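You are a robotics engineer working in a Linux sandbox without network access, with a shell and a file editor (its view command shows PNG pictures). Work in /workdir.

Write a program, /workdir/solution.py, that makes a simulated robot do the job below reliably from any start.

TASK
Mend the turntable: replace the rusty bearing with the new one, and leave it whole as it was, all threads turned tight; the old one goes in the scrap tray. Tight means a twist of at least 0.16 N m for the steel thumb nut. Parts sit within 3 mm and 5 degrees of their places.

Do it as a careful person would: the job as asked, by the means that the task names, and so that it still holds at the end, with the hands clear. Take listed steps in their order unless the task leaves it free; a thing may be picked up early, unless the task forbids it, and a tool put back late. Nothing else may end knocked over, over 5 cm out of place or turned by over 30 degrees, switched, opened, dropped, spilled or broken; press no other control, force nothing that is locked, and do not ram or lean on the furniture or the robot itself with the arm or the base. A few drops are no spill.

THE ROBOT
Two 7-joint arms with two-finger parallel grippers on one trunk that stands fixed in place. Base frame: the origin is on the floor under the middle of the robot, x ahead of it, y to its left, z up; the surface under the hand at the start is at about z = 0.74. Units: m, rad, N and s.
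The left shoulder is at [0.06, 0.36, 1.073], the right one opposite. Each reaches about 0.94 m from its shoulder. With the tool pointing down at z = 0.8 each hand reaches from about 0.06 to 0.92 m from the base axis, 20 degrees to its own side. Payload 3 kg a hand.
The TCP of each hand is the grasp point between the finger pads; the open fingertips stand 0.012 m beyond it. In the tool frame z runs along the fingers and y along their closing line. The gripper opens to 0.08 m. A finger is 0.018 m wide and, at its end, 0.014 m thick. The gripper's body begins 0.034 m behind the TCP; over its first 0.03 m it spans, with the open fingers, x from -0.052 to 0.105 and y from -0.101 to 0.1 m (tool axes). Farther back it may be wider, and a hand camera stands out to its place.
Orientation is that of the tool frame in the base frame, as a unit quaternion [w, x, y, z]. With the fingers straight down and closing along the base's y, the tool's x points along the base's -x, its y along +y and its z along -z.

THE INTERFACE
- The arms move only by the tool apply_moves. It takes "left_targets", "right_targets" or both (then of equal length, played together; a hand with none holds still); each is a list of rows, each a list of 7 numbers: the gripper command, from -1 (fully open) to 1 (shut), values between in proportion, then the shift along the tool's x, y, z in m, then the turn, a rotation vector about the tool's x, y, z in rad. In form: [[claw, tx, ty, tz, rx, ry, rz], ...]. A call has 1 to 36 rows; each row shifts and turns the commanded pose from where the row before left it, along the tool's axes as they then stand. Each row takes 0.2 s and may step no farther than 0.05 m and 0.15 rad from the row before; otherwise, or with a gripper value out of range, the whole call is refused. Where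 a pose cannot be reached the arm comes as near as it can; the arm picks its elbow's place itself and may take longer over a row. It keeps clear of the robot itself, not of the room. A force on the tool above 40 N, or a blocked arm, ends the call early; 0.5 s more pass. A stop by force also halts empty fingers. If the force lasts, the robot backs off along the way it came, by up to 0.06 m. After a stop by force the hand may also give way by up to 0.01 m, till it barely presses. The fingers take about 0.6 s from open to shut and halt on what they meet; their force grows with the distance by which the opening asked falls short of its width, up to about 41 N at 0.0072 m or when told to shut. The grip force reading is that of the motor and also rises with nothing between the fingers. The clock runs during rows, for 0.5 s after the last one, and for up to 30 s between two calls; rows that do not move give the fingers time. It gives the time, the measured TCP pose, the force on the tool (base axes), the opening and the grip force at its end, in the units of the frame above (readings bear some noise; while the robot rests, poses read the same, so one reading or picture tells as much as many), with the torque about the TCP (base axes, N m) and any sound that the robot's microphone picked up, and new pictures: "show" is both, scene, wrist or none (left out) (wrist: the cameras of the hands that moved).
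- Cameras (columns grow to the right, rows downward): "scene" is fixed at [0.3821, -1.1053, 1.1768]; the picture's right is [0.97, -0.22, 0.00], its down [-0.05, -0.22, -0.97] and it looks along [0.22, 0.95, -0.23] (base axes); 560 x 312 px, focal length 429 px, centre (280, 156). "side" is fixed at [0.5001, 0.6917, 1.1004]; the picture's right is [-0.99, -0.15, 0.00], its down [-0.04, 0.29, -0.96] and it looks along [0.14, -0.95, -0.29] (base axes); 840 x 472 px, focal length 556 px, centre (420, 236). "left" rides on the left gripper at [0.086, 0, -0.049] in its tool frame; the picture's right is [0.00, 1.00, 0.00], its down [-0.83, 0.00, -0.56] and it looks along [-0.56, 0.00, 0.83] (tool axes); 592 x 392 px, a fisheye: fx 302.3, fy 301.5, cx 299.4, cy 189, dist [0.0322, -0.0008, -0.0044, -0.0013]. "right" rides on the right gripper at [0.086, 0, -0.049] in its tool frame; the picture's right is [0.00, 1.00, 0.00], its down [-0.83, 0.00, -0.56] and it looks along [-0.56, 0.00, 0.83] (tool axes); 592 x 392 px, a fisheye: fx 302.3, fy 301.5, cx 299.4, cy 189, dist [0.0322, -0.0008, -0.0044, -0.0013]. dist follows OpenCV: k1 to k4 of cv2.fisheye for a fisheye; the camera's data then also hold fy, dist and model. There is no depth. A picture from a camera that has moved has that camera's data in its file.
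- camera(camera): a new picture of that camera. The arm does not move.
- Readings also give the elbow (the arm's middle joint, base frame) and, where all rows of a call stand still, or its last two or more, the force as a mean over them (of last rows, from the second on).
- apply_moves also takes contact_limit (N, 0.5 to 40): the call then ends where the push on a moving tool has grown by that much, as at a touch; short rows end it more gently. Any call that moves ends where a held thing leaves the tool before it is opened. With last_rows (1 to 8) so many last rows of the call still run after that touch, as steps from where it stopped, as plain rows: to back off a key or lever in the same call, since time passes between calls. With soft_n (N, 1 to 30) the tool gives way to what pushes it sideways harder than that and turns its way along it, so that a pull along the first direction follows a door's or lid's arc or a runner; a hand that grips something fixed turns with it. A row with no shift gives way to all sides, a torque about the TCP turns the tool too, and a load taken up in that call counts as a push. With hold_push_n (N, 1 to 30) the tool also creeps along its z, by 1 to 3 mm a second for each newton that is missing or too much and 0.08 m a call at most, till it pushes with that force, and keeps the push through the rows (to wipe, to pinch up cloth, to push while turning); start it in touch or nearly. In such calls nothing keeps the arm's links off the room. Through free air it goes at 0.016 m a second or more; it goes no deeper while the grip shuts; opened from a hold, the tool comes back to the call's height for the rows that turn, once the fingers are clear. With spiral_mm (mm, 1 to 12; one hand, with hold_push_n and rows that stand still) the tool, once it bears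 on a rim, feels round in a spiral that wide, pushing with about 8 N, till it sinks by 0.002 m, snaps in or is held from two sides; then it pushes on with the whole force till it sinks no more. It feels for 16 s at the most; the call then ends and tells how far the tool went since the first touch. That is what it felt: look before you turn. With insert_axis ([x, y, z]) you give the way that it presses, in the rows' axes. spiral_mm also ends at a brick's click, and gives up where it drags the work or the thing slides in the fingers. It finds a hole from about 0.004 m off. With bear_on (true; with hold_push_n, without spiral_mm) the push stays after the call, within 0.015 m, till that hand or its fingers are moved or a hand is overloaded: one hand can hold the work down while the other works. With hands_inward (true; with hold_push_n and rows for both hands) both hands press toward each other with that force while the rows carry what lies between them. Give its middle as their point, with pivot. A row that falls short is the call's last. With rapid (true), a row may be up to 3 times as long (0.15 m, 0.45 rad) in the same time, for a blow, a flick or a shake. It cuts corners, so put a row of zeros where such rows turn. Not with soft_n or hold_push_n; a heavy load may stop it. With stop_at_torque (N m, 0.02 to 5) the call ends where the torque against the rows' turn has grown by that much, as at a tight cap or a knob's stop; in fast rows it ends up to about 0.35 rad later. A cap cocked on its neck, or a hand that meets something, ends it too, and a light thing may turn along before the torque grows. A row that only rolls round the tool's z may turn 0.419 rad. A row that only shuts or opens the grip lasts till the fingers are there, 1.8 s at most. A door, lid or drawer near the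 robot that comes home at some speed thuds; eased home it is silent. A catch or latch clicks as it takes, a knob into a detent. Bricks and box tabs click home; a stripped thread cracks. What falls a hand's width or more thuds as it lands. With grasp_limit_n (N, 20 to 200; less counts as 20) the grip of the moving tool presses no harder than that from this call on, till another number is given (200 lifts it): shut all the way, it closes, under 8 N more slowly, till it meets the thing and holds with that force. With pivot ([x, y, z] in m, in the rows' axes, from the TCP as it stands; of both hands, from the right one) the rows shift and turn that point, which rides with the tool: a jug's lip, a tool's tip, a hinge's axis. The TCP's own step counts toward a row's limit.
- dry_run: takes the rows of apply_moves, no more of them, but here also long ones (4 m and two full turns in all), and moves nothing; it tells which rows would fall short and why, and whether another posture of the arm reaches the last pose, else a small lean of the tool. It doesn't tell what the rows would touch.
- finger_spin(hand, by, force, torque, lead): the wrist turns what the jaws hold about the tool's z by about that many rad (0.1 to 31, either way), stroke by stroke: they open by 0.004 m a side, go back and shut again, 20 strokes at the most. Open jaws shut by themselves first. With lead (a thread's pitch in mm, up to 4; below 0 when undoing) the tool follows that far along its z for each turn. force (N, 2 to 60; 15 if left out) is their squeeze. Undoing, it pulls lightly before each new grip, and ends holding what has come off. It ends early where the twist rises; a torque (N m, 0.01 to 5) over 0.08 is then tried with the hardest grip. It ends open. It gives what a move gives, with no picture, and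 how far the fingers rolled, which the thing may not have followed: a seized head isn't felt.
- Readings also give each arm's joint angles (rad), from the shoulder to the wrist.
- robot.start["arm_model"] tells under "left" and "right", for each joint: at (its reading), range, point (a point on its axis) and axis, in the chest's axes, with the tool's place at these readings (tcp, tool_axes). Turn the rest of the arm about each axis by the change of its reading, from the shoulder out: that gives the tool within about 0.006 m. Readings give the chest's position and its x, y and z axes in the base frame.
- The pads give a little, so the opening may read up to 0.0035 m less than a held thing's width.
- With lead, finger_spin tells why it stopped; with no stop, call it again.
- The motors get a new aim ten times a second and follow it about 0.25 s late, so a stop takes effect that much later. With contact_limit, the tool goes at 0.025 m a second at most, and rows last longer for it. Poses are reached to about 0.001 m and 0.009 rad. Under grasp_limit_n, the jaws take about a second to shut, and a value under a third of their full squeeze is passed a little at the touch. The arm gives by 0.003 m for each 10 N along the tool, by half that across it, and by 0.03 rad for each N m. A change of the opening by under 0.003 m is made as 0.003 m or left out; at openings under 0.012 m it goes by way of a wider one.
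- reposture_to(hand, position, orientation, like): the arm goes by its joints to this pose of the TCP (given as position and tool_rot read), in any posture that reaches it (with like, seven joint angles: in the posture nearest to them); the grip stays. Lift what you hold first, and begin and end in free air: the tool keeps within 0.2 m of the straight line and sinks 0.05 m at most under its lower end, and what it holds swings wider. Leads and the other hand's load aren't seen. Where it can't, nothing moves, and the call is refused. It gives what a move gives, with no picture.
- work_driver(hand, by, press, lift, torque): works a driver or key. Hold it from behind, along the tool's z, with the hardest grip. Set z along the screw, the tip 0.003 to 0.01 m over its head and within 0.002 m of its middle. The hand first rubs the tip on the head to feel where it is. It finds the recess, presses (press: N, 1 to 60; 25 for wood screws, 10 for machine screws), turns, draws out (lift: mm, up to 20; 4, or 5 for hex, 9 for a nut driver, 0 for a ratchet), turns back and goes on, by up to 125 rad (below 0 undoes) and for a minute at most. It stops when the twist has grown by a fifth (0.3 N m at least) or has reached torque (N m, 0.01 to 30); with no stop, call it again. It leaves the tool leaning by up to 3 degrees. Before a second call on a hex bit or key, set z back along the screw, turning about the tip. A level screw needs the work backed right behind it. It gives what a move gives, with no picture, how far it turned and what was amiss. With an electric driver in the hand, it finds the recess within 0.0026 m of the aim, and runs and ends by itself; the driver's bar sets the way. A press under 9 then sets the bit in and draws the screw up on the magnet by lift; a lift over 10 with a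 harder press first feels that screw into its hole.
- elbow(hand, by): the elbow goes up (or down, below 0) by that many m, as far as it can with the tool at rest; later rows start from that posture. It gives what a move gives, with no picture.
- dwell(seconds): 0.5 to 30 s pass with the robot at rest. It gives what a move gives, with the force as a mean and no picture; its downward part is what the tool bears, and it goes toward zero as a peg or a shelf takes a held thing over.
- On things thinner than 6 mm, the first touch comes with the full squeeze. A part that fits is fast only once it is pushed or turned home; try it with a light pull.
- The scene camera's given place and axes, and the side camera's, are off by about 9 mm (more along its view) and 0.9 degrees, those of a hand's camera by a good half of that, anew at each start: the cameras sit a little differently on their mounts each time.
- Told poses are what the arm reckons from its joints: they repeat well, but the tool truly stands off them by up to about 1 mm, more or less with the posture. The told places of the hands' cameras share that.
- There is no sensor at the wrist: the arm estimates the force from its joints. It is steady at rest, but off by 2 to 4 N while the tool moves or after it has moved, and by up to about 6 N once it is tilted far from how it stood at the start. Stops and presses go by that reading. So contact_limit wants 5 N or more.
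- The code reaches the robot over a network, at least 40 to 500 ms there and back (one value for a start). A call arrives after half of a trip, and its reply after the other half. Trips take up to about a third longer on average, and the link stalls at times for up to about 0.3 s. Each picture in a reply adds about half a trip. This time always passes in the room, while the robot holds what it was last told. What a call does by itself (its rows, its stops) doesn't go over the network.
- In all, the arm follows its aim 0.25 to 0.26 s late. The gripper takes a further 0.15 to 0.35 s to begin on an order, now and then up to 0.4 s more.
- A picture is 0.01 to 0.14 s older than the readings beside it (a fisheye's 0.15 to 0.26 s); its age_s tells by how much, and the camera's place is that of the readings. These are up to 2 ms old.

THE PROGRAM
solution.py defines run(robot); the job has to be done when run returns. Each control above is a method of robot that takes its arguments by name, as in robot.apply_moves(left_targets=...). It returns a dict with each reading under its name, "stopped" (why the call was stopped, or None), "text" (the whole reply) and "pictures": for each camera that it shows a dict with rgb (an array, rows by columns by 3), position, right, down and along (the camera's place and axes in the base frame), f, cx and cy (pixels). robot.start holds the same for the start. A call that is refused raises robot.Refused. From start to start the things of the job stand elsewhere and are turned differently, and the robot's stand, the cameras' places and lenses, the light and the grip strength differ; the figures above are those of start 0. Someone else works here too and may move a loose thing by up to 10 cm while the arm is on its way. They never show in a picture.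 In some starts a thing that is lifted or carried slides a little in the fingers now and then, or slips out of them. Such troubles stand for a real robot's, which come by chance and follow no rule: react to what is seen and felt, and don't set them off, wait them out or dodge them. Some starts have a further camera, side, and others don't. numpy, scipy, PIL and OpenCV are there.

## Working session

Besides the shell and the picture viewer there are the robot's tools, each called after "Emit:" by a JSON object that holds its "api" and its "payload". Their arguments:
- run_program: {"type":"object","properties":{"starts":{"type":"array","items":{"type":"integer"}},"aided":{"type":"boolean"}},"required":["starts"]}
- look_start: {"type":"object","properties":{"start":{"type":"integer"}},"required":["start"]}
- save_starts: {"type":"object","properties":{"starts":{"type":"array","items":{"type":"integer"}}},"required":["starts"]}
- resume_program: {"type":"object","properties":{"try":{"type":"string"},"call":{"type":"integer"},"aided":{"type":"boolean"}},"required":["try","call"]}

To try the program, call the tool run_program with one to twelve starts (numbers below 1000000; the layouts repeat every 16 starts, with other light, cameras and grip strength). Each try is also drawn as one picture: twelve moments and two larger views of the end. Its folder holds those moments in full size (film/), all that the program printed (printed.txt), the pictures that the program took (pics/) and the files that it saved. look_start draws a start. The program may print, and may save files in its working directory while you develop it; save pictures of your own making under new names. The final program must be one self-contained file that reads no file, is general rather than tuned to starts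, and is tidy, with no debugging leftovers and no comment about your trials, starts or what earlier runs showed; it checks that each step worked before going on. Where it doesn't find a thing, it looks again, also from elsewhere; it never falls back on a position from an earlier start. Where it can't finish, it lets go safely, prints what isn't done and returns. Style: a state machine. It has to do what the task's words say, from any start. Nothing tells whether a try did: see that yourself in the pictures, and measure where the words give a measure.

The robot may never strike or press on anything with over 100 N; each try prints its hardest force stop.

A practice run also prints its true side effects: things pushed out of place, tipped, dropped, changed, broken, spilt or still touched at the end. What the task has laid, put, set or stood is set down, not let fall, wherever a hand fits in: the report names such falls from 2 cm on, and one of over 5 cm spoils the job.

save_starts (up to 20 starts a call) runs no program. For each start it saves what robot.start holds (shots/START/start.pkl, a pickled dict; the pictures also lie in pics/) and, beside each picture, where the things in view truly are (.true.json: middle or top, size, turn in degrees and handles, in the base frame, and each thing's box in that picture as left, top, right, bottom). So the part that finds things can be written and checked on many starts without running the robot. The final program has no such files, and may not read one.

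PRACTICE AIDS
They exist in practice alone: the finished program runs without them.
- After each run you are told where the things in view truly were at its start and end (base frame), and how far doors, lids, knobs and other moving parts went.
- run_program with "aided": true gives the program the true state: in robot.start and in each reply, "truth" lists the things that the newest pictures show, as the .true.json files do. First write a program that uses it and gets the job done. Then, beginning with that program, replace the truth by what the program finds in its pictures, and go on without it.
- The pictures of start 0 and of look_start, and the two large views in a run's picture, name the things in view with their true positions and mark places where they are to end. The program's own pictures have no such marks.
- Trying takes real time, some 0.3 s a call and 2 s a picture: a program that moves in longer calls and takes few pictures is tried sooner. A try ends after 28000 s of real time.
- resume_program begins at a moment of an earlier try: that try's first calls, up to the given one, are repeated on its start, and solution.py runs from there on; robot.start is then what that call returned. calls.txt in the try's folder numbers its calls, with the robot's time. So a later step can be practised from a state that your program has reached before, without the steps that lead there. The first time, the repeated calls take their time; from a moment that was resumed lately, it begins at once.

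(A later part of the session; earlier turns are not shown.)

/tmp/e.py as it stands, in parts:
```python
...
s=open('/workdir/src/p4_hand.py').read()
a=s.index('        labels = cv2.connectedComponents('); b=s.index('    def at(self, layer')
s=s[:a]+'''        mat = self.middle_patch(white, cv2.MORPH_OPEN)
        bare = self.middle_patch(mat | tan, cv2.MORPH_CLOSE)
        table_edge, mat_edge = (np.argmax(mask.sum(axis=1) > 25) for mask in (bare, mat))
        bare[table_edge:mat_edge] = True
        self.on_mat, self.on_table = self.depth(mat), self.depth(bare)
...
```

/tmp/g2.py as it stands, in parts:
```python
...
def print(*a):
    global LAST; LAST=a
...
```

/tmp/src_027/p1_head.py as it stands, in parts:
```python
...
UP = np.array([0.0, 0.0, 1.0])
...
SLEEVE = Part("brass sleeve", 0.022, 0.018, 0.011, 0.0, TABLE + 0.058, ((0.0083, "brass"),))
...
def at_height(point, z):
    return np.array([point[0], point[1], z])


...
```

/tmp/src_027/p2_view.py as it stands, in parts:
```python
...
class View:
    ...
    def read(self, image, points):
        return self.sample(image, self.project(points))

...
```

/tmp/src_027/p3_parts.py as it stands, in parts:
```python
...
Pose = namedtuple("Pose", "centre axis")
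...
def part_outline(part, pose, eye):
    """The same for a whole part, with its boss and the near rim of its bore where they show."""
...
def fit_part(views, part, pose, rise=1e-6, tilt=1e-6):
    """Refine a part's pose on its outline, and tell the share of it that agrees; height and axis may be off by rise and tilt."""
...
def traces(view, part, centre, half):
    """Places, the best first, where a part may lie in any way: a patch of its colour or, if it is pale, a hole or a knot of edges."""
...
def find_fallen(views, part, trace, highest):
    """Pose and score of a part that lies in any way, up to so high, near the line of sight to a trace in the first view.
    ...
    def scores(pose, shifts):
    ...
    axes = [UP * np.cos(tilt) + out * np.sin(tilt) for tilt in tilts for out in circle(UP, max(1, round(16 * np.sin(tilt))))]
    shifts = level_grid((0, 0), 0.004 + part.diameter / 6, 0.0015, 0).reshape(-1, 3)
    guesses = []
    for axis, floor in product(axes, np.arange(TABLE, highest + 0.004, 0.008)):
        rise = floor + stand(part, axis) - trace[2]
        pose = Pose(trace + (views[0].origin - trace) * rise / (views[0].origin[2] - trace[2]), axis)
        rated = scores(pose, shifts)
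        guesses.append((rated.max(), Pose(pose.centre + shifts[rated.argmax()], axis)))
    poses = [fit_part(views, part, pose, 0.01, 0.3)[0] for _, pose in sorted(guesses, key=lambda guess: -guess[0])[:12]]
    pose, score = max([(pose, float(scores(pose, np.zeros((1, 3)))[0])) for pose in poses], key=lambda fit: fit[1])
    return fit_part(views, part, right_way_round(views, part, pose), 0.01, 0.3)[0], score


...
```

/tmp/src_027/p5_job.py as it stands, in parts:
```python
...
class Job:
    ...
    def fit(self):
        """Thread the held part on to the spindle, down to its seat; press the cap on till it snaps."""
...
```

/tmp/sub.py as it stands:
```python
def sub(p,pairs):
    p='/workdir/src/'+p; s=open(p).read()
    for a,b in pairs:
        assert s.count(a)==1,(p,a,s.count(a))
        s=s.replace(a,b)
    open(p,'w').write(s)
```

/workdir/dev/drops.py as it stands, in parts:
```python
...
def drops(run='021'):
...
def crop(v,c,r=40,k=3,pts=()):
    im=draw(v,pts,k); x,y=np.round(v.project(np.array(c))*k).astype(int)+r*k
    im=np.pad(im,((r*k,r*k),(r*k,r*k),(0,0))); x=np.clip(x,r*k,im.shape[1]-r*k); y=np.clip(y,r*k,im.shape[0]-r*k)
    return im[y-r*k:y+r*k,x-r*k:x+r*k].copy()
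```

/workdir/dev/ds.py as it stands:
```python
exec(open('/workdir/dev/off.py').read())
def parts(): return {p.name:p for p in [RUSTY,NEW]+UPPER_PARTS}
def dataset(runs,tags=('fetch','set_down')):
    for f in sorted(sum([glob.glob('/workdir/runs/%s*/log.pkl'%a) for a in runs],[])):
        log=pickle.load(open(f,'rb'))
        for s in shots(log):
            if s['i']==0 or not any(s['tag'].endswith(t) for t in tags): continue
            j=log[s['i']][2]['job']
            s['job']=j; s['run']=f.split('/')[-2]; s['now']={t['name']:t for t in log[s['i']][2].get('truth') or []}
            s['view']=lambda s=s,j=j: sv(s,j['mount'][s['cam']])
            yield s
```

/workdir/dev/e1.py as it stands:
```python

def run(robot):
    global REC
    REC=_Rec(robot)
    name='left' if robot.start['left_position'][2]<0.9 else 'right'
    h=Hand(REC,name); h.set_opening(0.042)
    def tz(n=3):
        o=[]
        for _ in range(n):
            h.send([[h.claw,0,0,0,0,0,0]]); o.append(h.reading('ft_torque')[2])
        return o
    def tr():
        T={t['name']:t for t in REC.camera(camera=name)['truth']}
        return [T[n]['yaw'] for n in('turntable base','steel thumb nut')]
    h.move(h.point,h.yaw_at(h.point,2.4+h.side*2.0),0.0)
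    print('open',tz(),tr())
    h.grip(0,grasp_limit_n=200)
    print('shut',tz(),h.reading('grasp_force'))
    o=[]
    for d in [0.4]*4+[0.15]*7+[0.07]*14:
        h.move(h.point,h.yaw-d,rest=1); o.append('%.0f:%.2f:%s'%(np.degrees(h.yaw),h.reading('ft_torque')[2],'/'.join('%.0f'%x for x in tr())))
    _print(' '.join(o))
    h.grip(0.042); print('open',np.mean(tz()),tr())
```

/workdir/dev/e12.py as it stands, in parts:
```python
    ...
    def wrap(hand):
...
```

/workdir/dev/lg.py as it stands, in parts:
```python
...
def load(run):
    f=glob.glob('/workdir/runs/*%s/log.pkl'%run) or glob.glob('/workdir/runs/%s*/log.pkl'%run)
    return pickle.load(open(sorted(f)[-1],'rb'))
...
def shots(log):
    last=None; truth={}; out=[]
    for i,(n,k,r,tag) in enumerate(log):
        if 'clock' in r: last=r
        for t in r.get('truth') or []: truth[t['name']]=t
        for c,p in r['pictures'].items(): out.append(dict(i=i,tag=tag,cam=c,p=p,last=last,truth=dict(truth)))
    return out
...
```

```bash
cd /workdir; cat dev/show.py; python3 dev/show.py 028_start114 217 295 "brass sleeve" | cut -c1-230
```

```text
import sys; sys.path.insert(0,'/workdir/dev')
from lg import *
from scipy.spatial.transform import Rotation
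np.set_printoptions(precision=1,suppress=True,linewidth=220)
log=load(sys.argv[1]); a,b=int(sys.argv[2]),int(sys.argv[3]); names=sys.argv[4:]
for i in range(a,min(b+1,len(log))):
    n,k,r,tag=log[i]
    h='left' if ('left_targets' in k or k.get('hand')=='left' or k.get('camera')=='left') else 'right'
    if n=='camera':
        tr=[(t['name'],t.get('centre'),t.get('tilt')) for t in r.get('truth') or [] if any(x in t['name'] for x in names)]
        print(i,tag[-40:],'PIC',tr); continue
    rows=k.get(h+'_targets',[])
    o={x:y for x,y in k.items() if 'targets' not in x}
    w,x,y,z=r[h+'_tool_rot']; R=Rotation.from_quat([x,y,z,w]).as_matrix()
    print(i,'%.0f'%r['clock'],tag[-40:],h[0],len(rows),o if o else '',np.array(r[h+'_position'])*1e3,'lean%.1f'%np.degrees(np.arccos(-R[2,2])),'F',np.array(r[h+'_contact_force']),'op%.1f g%.0f'%(r[h+'_opening']*1e3,r[h+'_grasp_force']),(r['stopped'] or '')[:90])
217 363 ose_on/ease_to/feel_to/lift_to/move/play l 5 {'contact_limit': 8} [608.4 201.5 758.1] lean45.0 F [ 1.1  4.8 -1.3] op39.5 g0 
218 364 fetch/close_on/shut_on/grip/play l 1 {'grasp_limit_n': 200} [608.5 201.4 758.3] lean45.0 F [ 1.2  4.7 -1.4] op19.9 g35 
219 365 fetch/lift_to/move/play l 5  [608.6 201.  854.1] lean44.9 F [ 0.3  2.9 -0.4] op0.0 g28 stopped in row 4 (left hand): the held thing left the tool; the commanded pose is now the 
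220 366 regroup/back_off/let_go/grip/play l 1  [608.6 201.  854.2] lean44.9 F [ 0.6  3.4 -1.4] op40.0 g0 
221 369 ck_off/ease_to/feel_to/lift_to/move/play l 8 {'contact_limit': 15} [608.6 201.5 891.4] lean44.7 F [0.5 3.1 0.2] op40.0 g0 
222 370 search/look_down_on/travel/move/play l 6  [551.1 145.7 971.2] lean45.2 F [ 0.8  3.4 -1.4] op79.9 g0 
223 search/look_down_on PIC [('brass sleeve', [0.598, 0.195, 0.75], 90)]
224 373 ght_fallen/look_down_on/travel/move/play l 7  [456.6 187.1 891.5] lean45.1 F [ 0.5  3.6 -0.6] op79.9 g0 
225 search/sight_fallen/look_down_on PIC [('brass sleeve', [0.598, 0.195, 0.75], 90)]
226 375 ght_fallen/look_down_on/travel/move/play l 9  [580.   56.4 891.9] lean45.0 F [ 1.2  4.2 -0.4] op79.9 g0 
227 search/sight_fallen/look_down_on PIC [('brass sleeve', [0.598, 0.195, 0.75], 90)]
228 377 ght_fallen/look_down_on/travel/move/play l 7  [598.7 196.6 892. ] lean45.0 F [-0.1  4.  -0.3] op79.9 g0 
229 search/sight_fallen/look_down_on PIC [('brass sleeve', [0.598, 0.195, 0.75], 90)]
230 382 rescue/travel/move/play l 9  [600.  195.6 912.2] lean8.6 F [ 0.6  1.4 -0.2] op34.2 g0 
231 382 rescue/move/play l 1  [599.6 195.7 892.2] lean8.6 F [ 0.8 -0.1  0.6] op34.2 g0 
232 388 ose_on/ease_to/feel_to/lift_to/move/play l 27 {'contact_limit': 8} [598.8 195.1 758.6] lean8.5 F [-0.1  0.5  0.4] op34.2 g0 
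233 390 rescue/close_on/shut_on/grip/play l 1 {'grasp_limit_n': 200} [598.8 195.1 758.5] lean8.5 F [-0.1  0.4  0.4] op17.8 g35 
234 391 rescue/close_on/grip/play l 1  [598.8 195.1 758.5] lean8.5 F [-0.1  0.5  0.4] op33.7 g0 
235 391 rescue/close_on/lift_to/move/play l 1  [598.8 195.3 759.9] lean8.5 F [-1.6 -0.4  0.4] op33.7 g0 
236 393 rescue/close_on/shut_on/grip/play l 1 {'grasp_limit_n': 200} [598.8 195.3 760. ] lean8.5 F [-1.6 -0.3  0.4] op17.8 g35 
237 394 rescue/close_on/grip/play l 1  [598.8 195.3 759.9] lean8.5 F [-1.6 -0.3  0.4] op33.7 g0 
238 395 rescue/close_on/lift_to/move/play l 1  [598.5 195.2 761.4] lean8.5 F [ 0.9 -0.1  0.1] op33.7 g0 
239 396 regroup/back_off/grip/play l 1  [598.6 195.2 761.3] lean8.5 F [ 0.9 -0.1  0.1] op33.7 g0 
240 402 ck_off/ease_to/feel_to/lift_to/move/play l 27 {'contact_limit': 15} [599.6 195.9 892.6] lean8.5 F [-0.9  0.   0.1] op33.7 g0 
241 404 search/look_down_on/travel/move/play l 10  [541.9 141.2 972.7] lean44.9 F [ 0.5  4.  -1. ] op79.9 g0 
242 search/look_down_on PIC [('brass sleeve', [0.599, 0.195, 0.75], 90)]
243 407 ght_fallen/look_down_on/travel/move/play l 7  [457.6 186.8 891.7] lean44.9 F [ 1.3  3.7 -0.3] op79.9 g0 
244 search/sight_fallen/look_down_on PIC [('brass sleeve', [0.599, 0.195, 0.75], 90)]
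245 409 ght_fallen/look_down_on/travel/move/play l 9  [579.8  54.9 892.2] lean44.9 F [ 0.   3.7 -1. ] op79.9 g0 
246 search/sight_fallen/look_down_on PIC [('brass sleeve', [0.599, 0.195, 0.75], 90)]
247 411 ght_fallen/look_down_on/travel/move/play l 7  [599.1 196.1 892.6] lean44.9 F [ 1.1  4.4 -1. ] op79.9 g0 
248 search/sight_fallen/look_down_on PIC [('brass sleeve', [0.599, 0.195, 0.75], 90)]
249 415 rescue/travel/move/play l 9  [599.5 194.9 911.9] lean8.6 F [-1.2  0.3  1. ] op33.6 g0 
250 416 rescue/move/play l 1  [600.1 194.7 892.3] lean8.5 F [-0.9  0.5  0.8] op33.6 g0 
251 422 ose_on/ease_to/feel_to/lift_to/move/play l 27 {'contact_limit': 8} [599.  194.1 758.3] lean8.5 F [-1.6  1.6  2.3] op33.6 g0 
252 423 rescue/close_on/shut_on/grip/play l 1 {'grasp_limit_n': 200} [598.9 194.2 758.4] lean8.5 F [-1.9  1.5  2.4] op17.8 g35 
253 424 rescue/close_on/grip/play l 1  [598.9 194.2 758.4] lean8.5 F [-1.8  1.6  2.2] op33.7 g0 
254 425 rescue/close_on/lift_to/move/play l 1  [598.7 194.2 760. ] lean8.5 F [-0.9  1.2  0.9] op33.7 g0 
255 426 rescue/close_on/shut_on/grip/play l 1 {'grasp_limit_n': 200} [598.7 194.2 759.9] lean8.5 F [-0.9  1.2  0.8] op17.8 g35 
256 427 rescue/close_on/grip/play l 1  [598.7 194.2 759.9] lean8.5 F [-0.9  1.1  0.9] op33.7 g0 
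257 428 rescue/close_on/lift_to/move/play l 1  [598.5 194.5 761.2] lean8.5 F [-0.7  0.4  0.8] op33.7 g0 
258 429 regroup/back_off/grip/play l 1  [598.6 194.5 761.3] lean8.5 F [-0.7  0.5  0.9] op33.7 g0 
259 435 ck_off/ease_to/feel_to/lift_to/move/play l 27 {'contact_limit': 15} [599.7 194.6 892.7] lean8.5 F [-1.3  0.3 -0.3] op33.7 g0 
260 438 search/look_down_on/travel/move/play l 10  [542.3 140.1 972.8] lean44.9 F [ 0.7  4.3 -0.9] op79.9 g0 
261 search/look_down_on PIC [('brass sleeve', [0.599, 0.194, 0.75], 90)]
262 440 ght_fallen/look_down_on/travel/move/play l 7  [457.1 185.2 891.8] lean44.8 F [1.3 4.1 0. ] op79.9 g0 
263 search/sight_fallen/look_down_on PIC [('brass sleeve', [0.599, 0.194, 0.75], 90)]
264 442 ght_fallen/look_down_on/travel/move/play l 8  [580.3  54.1 891.7] lean44.9 F [-0.3  4.2  0.7] op79.9 g0 
265 search/sight_fallen/look_down_on PIC [('brass sleeve', [0.599, 0.194, 0.75], 90)]
266 444 ght_fallen/look_down_on/travel/move/play l 7  [599.  194.6 892.6] lean44.9 F [-0.3  3.6  0.5] op79.9 g0 
267 search/sight_fallen/look_down_on PIC [('brass sleeve', [0.599, 0.194, 0.75], 90)]
268 450 rescue/use/withdraw/travel/move/play l 15  [ 400.1  520.1 1118.7] lean44.8 F [-0.2  3.2 -1.5] op79.9 g0 
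269 451 /find_base/look_down_on/travel/move/play r 1  [ 399.8 -519.5 1120.1] lean0.2 F [ 0.6 -0.3 -0.8] op79.9 g0 
270 452 /find_base/look_down_on/travel/move/play r 5  [ 399.8 -519.7 1120. ] lean0.2 F [ 1.9 -0.3 -0.1] op79.9 g0 
271 458 /find_base/look_down_on/travel/move/play r 27  [ 729.3  121.7 1083.1] lean45.0 F [ 0.  -0.2  2.1] op79.9 g0 
272 cue/use/calibrate/find_base/look_down_on PIC [('brass sleeve', [0.599, 0.194, 0.75], 90)]
273 461 /calibrate/look_down_on/travel/move/play r 8  [735.9 126.  932.3] lean45.0 F [-0.6 -0.4  0. ] op79.9 g0 
274 rescue/use/calibrate/look_down_on PIC [('brass sleeve', [0.599, 0.194, 0.75], 90)]
275 464 rescue/use/calibrate/travel/move/play r 8  [725.8  82.9 952.1] lean0.2 F [ 0.8 -0.2 -0.3] op79.9 g0 
276 rescue/use/calibrate PIC [('brass sleeve', [0.599, 0.194, 0.75], 90)]
277 468 rescue/use/calibrate/travel/move/play r 15  [719.9  78.7 992.8] lean0.4 F [ 0.5 -0.1 -1.7] op79.9 g0 
278 rescue/use/calibrate PIC [('brass sleeve', [0.599, 0.194, 0.75], 90)]
279 471 rescue/use/calibrate/travel/move/play r 15  [725.6  82.8 952.2] lean0.3 F [-0.6  1.  -2.1] op79.9 g0 
280 rescue/use/calibrate PIC [('brass sleeve', [0.599, 0.194, 0.75], 90)]
281 476 rescue/use/calibrate/move/play r 9  [725.7  82.8 952.6] lean0.1 F [-0.9  0.5 -0.6] op79.9 g0 
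282 478 rescue/travel/move/play r 8  [598.6 195.  911.7] lean23.0 F [ 0.6 -1.1 -1.5] op33.5 g0 
283 479 rescue/move/play r 1  [600.2 194.7 891.7] lean22.9 F [-1.1  0.3 -0.3] op33.5 g0 
284 485 ose_on/ease_to/feel_to/lift_to/move/play r 27 {'contact_limit': 8} [600.1 195.1 760.5] lean22.9 F [ 1.7 -1.4 -0.7] op33.5 g0 
285 486 rescue/close_on/shut_on/grip/play r 1 {'grasp_limit_n': 200} [600.1 195.1 760.6] lean22.9 F [ 2.1 -1.  -0.7] op19.6 g35 
286 489 rescue/lift_to/move/play r 11  [600.1 194.2 912.4] lean22.9 F [ 0.   1.7 -3. ] op19.6 g35 
287 493 park/set_down/travel/move/play r 14  [593.6 -66.4 911.9] lean54.4 F [-1.2 -0.5  0. ] op19.5 g35 
288 495 park/set_down/move/play r 5  [593.6 -65.9 775.3] lean54.5 F [-0.1 -0.8  0.4] op19.5 g35 
289 497 park/set_down/lift_to/move/play r 8 {'contact_limit': 6} [594.1 -65.6 756.1] lean54.4 F [-0.8 -0.4 -0.2] op19.5 g35 stopped in row 8 (right hand): the force on the tool changed by as much as was asked; the 
290 498 park/set_down/let_go/grip/play r 1  [593.9 -65.5 756. ] lean54.3 F [-1.  -0.8  0.1] op39.5 g0 
291 500 park/set_down/lift_to/move/play r 4  [593.4 -66.3 805.5] lean54.4 F [-2.7  0.3  0.1] op39.5 g0 
292 501 ch/look_down_on/travel/lift_to/move/play r 3  [593.  -66.2 892.1] lean54.3 F [ 0.3 -0.2  0.2] op79.5 g0 
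293 503 search/look_down_on/travel/move/play r 6  [524.8 -25.3 971.8] lean44.9 F [-0.6 -1.  -1. ] op79.5 g0 
294 search/look_down_on PIC [('brass sleeve', [0.601, -0.065, 0.749], 180)]
295 505 ght_fallen/look_down_on/travel/move/play r 7  [553.8  69.9 892.5] lean44.8 F [-1.  -1.3  0.5] op79.5 g0 
```

```bash
cd /workdir; cat dev/drops.py dev/off.py; cat /tmp/e1.py
```

```text
exec(open('/workdir/dev/ds.py').read())
import re
def drops(run='021'):
    P=parts()
    for f in sorted(glob.glob('/workdir/runs/%s*/log.pkl'%run)):
        log=pickle.load(open(f,'rb')); S=[s for s in shots(log) if s['i']]
        for k,s in enumerate(S):
            if log[s['i']-2][0]=='dwell' or log[s['i']-3][0]=='dwell' and log[s['i']-1][0]!='camera' and log[s['i']-2][0]!='camera':
                grp=[s]
                for t in S[k+1:k+5]:
                    if t['tag'].startswith('park'): grp.append(t)
                    else: break
                held=[log[i][2]['job']['held'] for i in range(s['i']-8,s['i']) if log[i][2].get('job',{}).get('held')]
                if len(grp)<5 or not held: continue
                j=log[s['i']][2]['job']; name=held[-1]; t=grp[-1]['truth'][name]
                if t['centre'][2]<0.7: continue
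                yield dict(run=f.split('/')[-2],i=s['i'],part=P[name],truth=t,all=grp[-1]['truth'],job=j,shots=grp,views=lambda grp=grp,j=j:[sv(g,j['mount'][g['cam']]) for g in grp])
def crop(v,c,r=40,k=3,pts=()):
    im=draw(v,pts,k); x,y=np.round(v.project(np.array(c))*k).astype(int)+r*k
    im=np.pad(im,((r*k,r*k),(r*k,r*k),(0,0))); x=np.clip(x,r*k,im.shape[1]-r*k); y=np.clip(y,r*k,im.shape[0]-r*k)
    return im[y-r*k:y+r*k,x-r*k:x+r*k].copy()
import sys; sys.path.insert(0,'/workdir/dev')
from lg import *
import json,os,time
exec(''.join(open(f).read() for f in sorted(glob.glob('/workdir/src/p*.py'))))
np.set_printoptions(precision=2,suppress=True,linewidth=200)
def mkview(p,last,cam,mount=np.zeros(6)):
    w,x,y,z=last[cam+'_tool_rot']
    return View(pic(p) if 'png' in p else p,np.array(last[cam+'_position']),Rotation.from_quat([x,y,z,w]).as_matrix(),last[cam+'_opening'],mount)
def sv(s,mount=np.zeros(6)): return mkview(s['p'],s['last'],s['cam'],mount)
def things(s):
    th={}
    for f in glob.glob(f'/workdir/shots/{s}/pics/*.true.json'):
        for t in json.load(open(f))['things']: th[t['name']]=t
    return th
def draw(v,pts=(),k=2,cols=((255,0,0),(0,255,0),(255,255,0),(0,255,255))):
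    im=np.clip(v.rgb*200*(0.6+0.4*v.visible[...,None]),0,255).astype(np.uint8); im=cv2.resize(im,None,fx=k,fy=k,interpolation=cv2.INTER_CUBIC)
    for i,P in enumerate(pts):
        px=P if P.shape[-1]==2 else v.project(P)
        for q in px.reshape(-1,2): cv2.circle(im,tuple(np.round((q+0.5)*k-0.5).astype(int)),1,cols[i%len(cols)],-1)
    return im
exec(open('/workdir/dev/rim.py').read())
P=parts(); D=pickle.load(open('/tmp/sights.pkl','rb'))
cases=[(d['run'],d['i'],d['name'],d['there'],d['truth'],d['shots'],d['job'],d['point']) for d in D]
cases+=[(d['run'],d['i'],d['name'],True,d['truth'],d['shots'][2:],d['job'],np.array(d['truth']['centre'])) for d in pickle.load(open('/tmp/drops.pkl','rb'))]
half=int(sys.argv[1])
for run,i,name,there,t,sh,j,point in cases[half::2]:
    part=P[name]; V=[sv(g,j['mount'][g['cam']]) for g in sh][::-1]; c=np.array(t['centre']); v=V[0]
    if not there and 'nut' in name and i%3: continue
    marks=v.project(np.vstack([placed(SCREWS,j['base']),at_height(j['base'],SPINDLE_TOP)]))
    T=sorted(traces(v,part,point,0.05),key=lambda p:np.linalg.norm(marks-v.project(p),axis=1).min()<15)[:3] or [point]
    fits=[find_fallen(V,part,p,0.772 if c[2]<0.8 else 0.828) for p in T]
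    def valid(p): return max(block_distance(Block(j['base'],BASE_SIZE,0,BASE_TOP,False),p.centre),p.centre[2]-BASE_TOP)>0.003 and gap(p.centre,j['base'])>0.012
    fits=[f for f in fits if valid(f[0])]
    if not fits: print(run,i,name[-7:],there,'none valid'); continue
    pose,sc=max(fits,key=lambda f:f[1])
    tilt=np.degrees(np.arccos(np.clip(pose.axis[2],-1,1))); tt=t['tilt']
    if not part.bevel and not part.boss[1]: tilt=min(tilt,180-tilt); tt=min(tt,180-tt)
    ok=np.linalg.norm(pose.centre-c)<0.005 and abs(tilt-tt)<13
    print(run,i,name[-7:],there,'sc %.2f'%sc,((pose.centre-c)*1e3).round(1),'tilt %d/%d'%(tilt,tt),'OK' if ok else '<<<<',flush=True)
```

```bash
cd /workdir; cat > /tmp/s1.py <<'E'
exec(open('/workdir/dev/drops.py').read())
log=load('028_start114'); S={s['i']:s for s in shots(log)}
rows=[]
for idx in ((229,227,225),(248,246,244),(267,265,263)):
    j=log[idx[0]][2]['job']; V=[sv(S[i],j['mount']['left']) for i in idx]
    t=S[idx[0]]['truth']['brass sleeve']; print(t); c=np.array(t['centre'])
    T=traces(V[0],SLEEVE,c,0.05)
    pose,sc=find_fallen(V,SLEEVE,T[0],0.772); print(pose,sc)
    alt=Pose(pose.centre,np.cross(UP,pose.axis)); alt,sh=fit_part(V,SLEEVE,alt,0.01,0.3); print(alt,sh,fit_part(V,SLEEVE,pose,0.01,0.3)[1])
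    rows.append(np.hstack([crop(v,c,30,4,[part_outline(SLEEVE,p,v.origin)[0]] if p else []) for p in (None,pose) for v in V]))
cv2.imwrite('/workdir/v/a.png',np.vstack(rows)[:,:,::-1])
E
python3 /tmp/s1.py
```

```text
{'name': 'brass sleeve', 'centre': [0.598, 0.195, 0.75], 'size': [0.022, 0.022, 0.018], 'yaw': -163.0, 'tilt': 90, 'foot_top_z': [0.736, 0.765]}
Pose(centre=array([0.6 , 0.2 , 0.75]), axis=array([0.95, 0.32, 0.01])) 0.5926728662721391
Pose(centre=array([0.6 , 0.2 , 0.75]), axis=array([-0.3 ,  0.95, -0.01])) 0.6196319473373306 0.4422527126498989
{'name': 'brass sleeve', 'centre': [0.599, 0.195, 0.75], 'size': [0.022, 0.022, 0.018], 'yaw': -163.0, 'tilt': 90, 'foot_top_z': [0.736, 0.765]}
Pose(centre=array([0.6 , 0.2 , 0.75]), axis=array([-0.3 ,  0.95, -0.03])) 0.6243467268591849
Pose(centre=array([0.6 , 0.19, 0.75]), axis=array([-0.96, -0.29, -0.04])) 0.46536350917149255 0.6753822649028939
{'name': 'brass sleeve', 'centre': [0.599, 0.194, 0.75], 'size': [0.022, 0.022, 0.018], 'yaw': -164.0, 'tilt': 90, 'foot_top_z': [0.736, 0.765]}
Pose(centre=array([0.6 , 0.19, 0.75]), axis=array([ 0.3 , -0.95,  0.02])) 0.6192185620054398
Pose(centre=array([0.6 , 0.19, 0.75]), axis=array([0.96, 0.27, 0.02])) 0.4972513372247869 0.6512083671462368
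```

View /workdir/v/a.png

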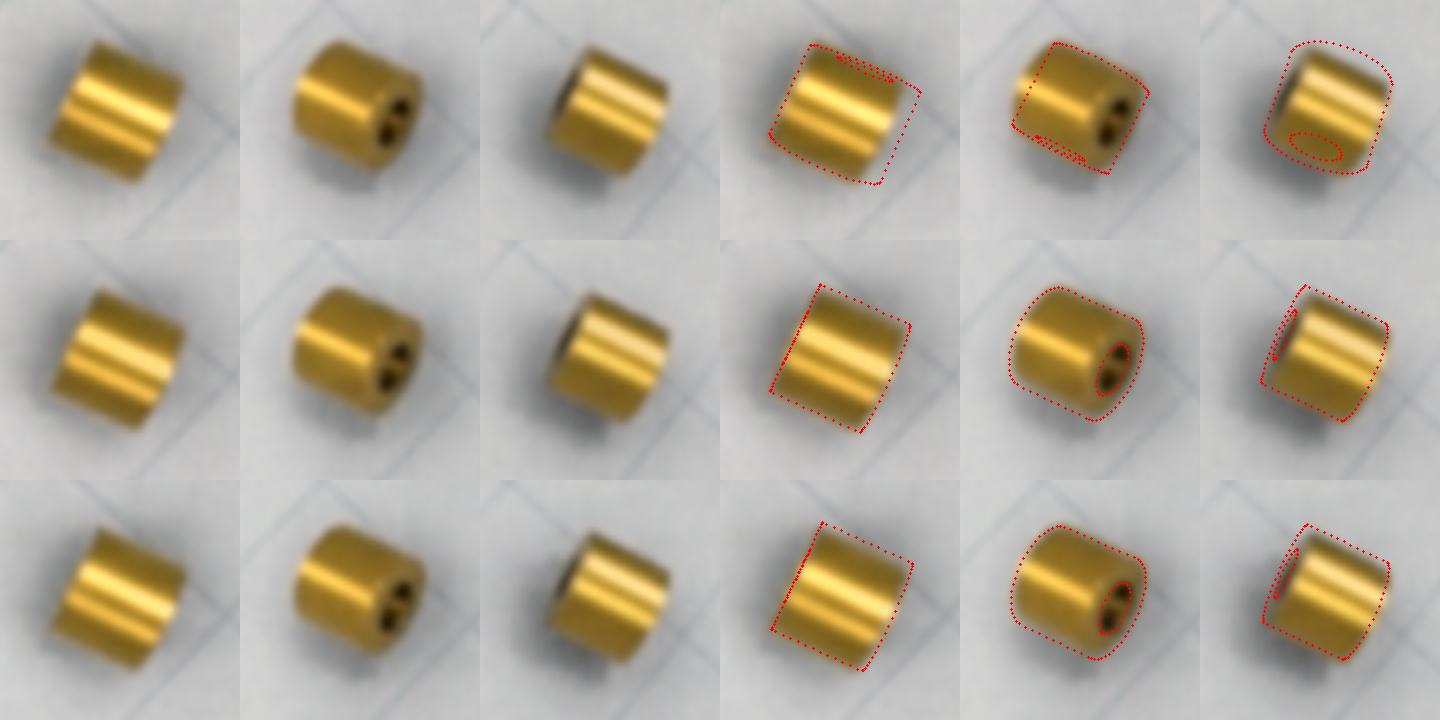

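```bash
cd /workdir; (python3 /tmp/e1.py 0 > /tmp/e1_old0.txt &  python3 /tmp/e1.py 1 > /tmp/e1_old1.txt; wait) ; cat /tmp/e1_old?.txt | grep -c OK; cat /tmp/e1_old?.txt | grep True | grep -v OK
```

```text
104
021_start4 97 umb nut True sc 0.40 [-25.2  16.1  -2.8] tilt 107/62 <<<<
024_start11 266 umb nut True sc 0.43 [6.2 0.3 2.2] tilt 86/90 <<<<
021_start6 151  sleeve True sc 0.47 [ 1.6 -0.9  0.1] tilt 81/12 <<<<
```

```bash
cd /workdir; python3 - <<'E'
exec(open('/tmp/sub.py').read())
sub('p3_parts.py',[("""    poses = [fit_part(views, part, pose, 0.01, 0.3)[0] for _, pose in sorted(guesses, key=lambda guess: -guess[0])[:12]]
    pose, score = max([(pose, float(scores(pose, np.zeros((1, 3)))[0])) for pose in poses], key=lambda fit: fit[1])
""","""    fits = [fit_part(views, part, pose, 0.01, 0.3) for _, pose in sorted(guesses, key=lambda guess: -guess[0])[:16]]
    rated = [(pose, float(scores(pose, np.zeros((1, 3)))[0]), share) for pose, share in fits]
    pose, score, _ = max(rated, key=lambda fit: fit[1] + 0.5 * fit[2] * (not steel))
""")])
E
python3 /tmp/s1.py | grep -v name; (python3 /tmp/e1.py 0 > /tmp/e1_new0.txt &  python3 /tmp/e1.py 1 > /tmp/e1_new1.txt; wait) ; cat /tmp/e1_new?.txt | grep -c OK; cat /tmp/e1_new?.txt | grep True | grep -v OK;  cat /tmp/e1_new?.txt | grep False | sort -k5 | awk '{print $(NF-7),$0}' | sort -r | head -8; grep -h sleeve /tmp/e1_new?.txt
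```

```text
Pose(centre=array([0.6 , 0.2 , 0.75]), axis=array([ 0.29, -0.96,  0.02])) 0.5707969330254499
Pose(centre=array([0.6 , 0.2 , 0.75]), axis=array([0.95, 0.32, 0.01])) 0.44728475183873745 0.6299840900259959
Pose(centre=array([0.6 , 0.2 , 0.75]), axis=array([ 0.3 , -0.95,  0.03])) 0.6189597867535683
Pose(centre=array([0.6 , 0.19, 0.75]), axis=array([0.96, 0.29, 0.02])) 0.47644400429892375 0.7009313878878741
Pose(centre=array([0.6 , 0.19, 0.75]), axis=array([ 0.31, -0.95,  0.03])) 0.6099629528386584
Pose(centre=array([0.6 , 0.19, 0.75]), axis=array([0.96, 0.27, 0.03])) 0.4827078972663079 0.6792028722628741
104
021_start4 97 umb nut True sc 0.40 [-25.2  16.1  -2.8] tilt 107/62 <<<<
024_start11 266 umb nut True sc 0.43 [6.2 0.3 2.2] tilt 86/90 <<<<
021_start6 151  sleeve True sc 0.47 [ 1.6 -0.9  0.1] tilt 81/12 <<<<
sc 024_start11 393 umb nut False sc 0.29 [237.2 131.8  -5.8] tilt 85/90 <<<<
sc 024_start11 372 umb nut False sc 0.24 [225.6 139.6   0.9] tilt 85/90 <<<<
sc 024_start11 357 umb nut False sc 0.30 [226.2 138.9   0.6] tilt 93/90 <<<<
sc 024_start11 342 umb nut False sc 0.31 [227.4 138.   -6.7] tilt 87/90 <<<<
sc 024_start11 327 umb nut False sc 0.30 [228.3 137.6  -2.9] tilt 87/90 <<<<
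sc 024_start11 147 umb nut False sc 0.34 [-153.  229.   28.] tilt 87/90 <<<<
sc 024_start1 186 umb nut False sc 0.43 [-0.4  0.8  2.3] tilt 88/90 OK
sc 023_start7 96 umb nut False sc 0.40 [-169.1 -119.2   10.6] tilt 104/180 <<<<
022_start1 320  sleeve True sc 0.88 [-0.3  1.   2.1] tilt 0/0 OK
022_start5 210  sleeve True sc 0.86 [-0.3  0.7  2.2] tilt 0/0 OK
023_start1 152  sleeve False sc 0.66 [-172.1 -369.7  752.9] tilt 48/0 <<<<
023_start1 172  sleeve False sc 0.66 [-172.  -369.7  753.2] tilt 48/0 <<<<
023_start1 190  sleeve False sc 0.62 [-172.2 -370.   752.1] tilt 50/0 <<<<
023_start1 208  sleeve False sc 0.64 [-172.3 -370.   751.9] tilt 53/0 <<<<
021_start5 154  sleeve True sc 0.80 [-1.   0.9  1.9] tilt 0/0 OK
021_start9 154  sleeve True sc 0.78 [0.2 0.8 1.8] tilt 1/0 OK
021_start0 151  sleeve True sc 0.75 [-0.3 -0.3  1.9] tilt 89/90 OK
021_start4 151  sleeve True sc 0.73 [ 0.3 -0.   1.2] tilt 89/90 OK
022_start3 144  sleeve True sc 0.87 [ 1.  -0.3  1.4] tilt 0/0 OK
022_start4 191  sleeve True sc 0.56 [ 0.  -0.2  2.3] tilt 87/90 OK
022_start5 191  sleeve True sc 0.74 [-0.2  0.8  1.9] tilt 0/0 OK
023_start1 161  sleeve False sc 0.66 [-172.5 -369.8  752.1] tilt 47/0 <<<<
023_start1 181  sleeve False sc 0.65 [-172.3 -369.4  752.8] tilt 42/0 <<<<
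023_start1 199  sleeve False sc 0.68 [-172.1 -369.9  753.2] tilt 49/0 <<<<
023_start1 217  sleeve False sc 0.65 [-172.3 -369.8  752.3] tilt 53/0 <<<<
021_start1 154  sleeve True sc 0.79 [-1.3  0.3  2.3] tilt 2/0 OK
021_start7 149  sleeve True sc 0.76 [-0.1  1.7  0.6] tilt 1/0 OK
021_start6 151  sleeve True sc 0.47 [ 1.6 -0.9  0.1] tilt 81/12 <<<<
021_start2 151  sleeve True sc 0.71 [-1.1 -1.6  2.8] tilt 88/90 OK
021_start8 145  sleeve True sc 0.65 [ 0.6 -0.2  2. ] tilt 89/90 OK
```

```bash
cd /workdir; cat > /tmp/s2.py <<'E'
exec(open('/workdir/dev/drops.py').read())
rows=[]
for run in ('028_start119','028_start112'):
    log=load(run); S=[s for s in shots(log) if s['i'] and s['tag'].startswith('fetch')]
    row=[]
    for s in S[1::2][:7]:
        j=log[s['i']][2]['job']; v=sv(s,j['mount'][s['cam']]); tcp=np.array(s['last'][s['cam']+'_position'])
        row.append(crop(v,at_height(tcp,0.752),90,1) if 0 else cv2.resize(crop(v,at_height(tcp,0.752),90,2),(220,220),interpolation=cv2.INTER_AREA))
    rows.append(np.hstack(row))
cv2.imwrite('/workdir/v/a.png',np.vstack(rows)[:,:,::-1])
E
python3 /tmp/s2.py
```

```text
(no output)
```

View /workdir/v/a.png

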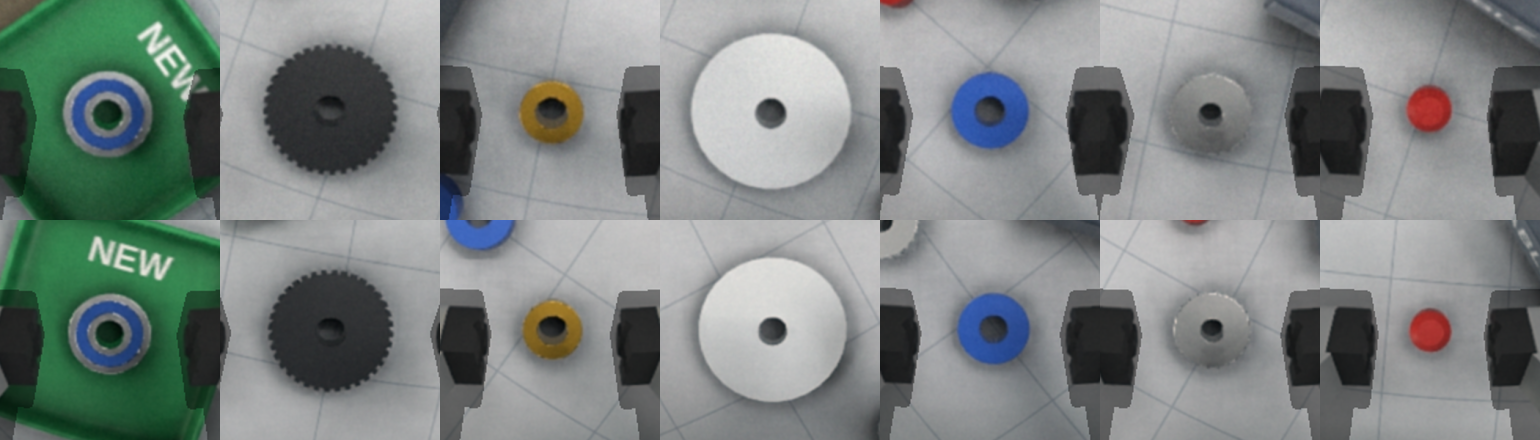

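```bash
cd /workdir; cat > build.sh <<'E'
#!/bin/bash
cd /workdir
if [ "$1" = final ]; then cat src/p*.py | grep -v -E "^ *print\(['\"]     " > solution.py
else cat src/p*.py dev/wrap.py "$@" > solution.py; fi
python3 -c "import ast;ast.parse(open('/workdir/solution.py').read())"
E
./build.sh final; grep -n "print" solution.py; wc solution.py; python3 -m pyflakes solution.py 2>&1 | head
```

```text
872:                print(f"Setback in '{state.__name__}': {trouble}")
1383:        print(f"Looking for the {part.name}.")
1401:        print(f"The {part.name} is nowhere to be seen.")
1429:        print("The turntable is mended.")
1458:        print("Not done: " + (", ".join(left) or "the last check") + ".")
 1462  9468 78760 solution.py
python3.13: No module named pyflakes
```

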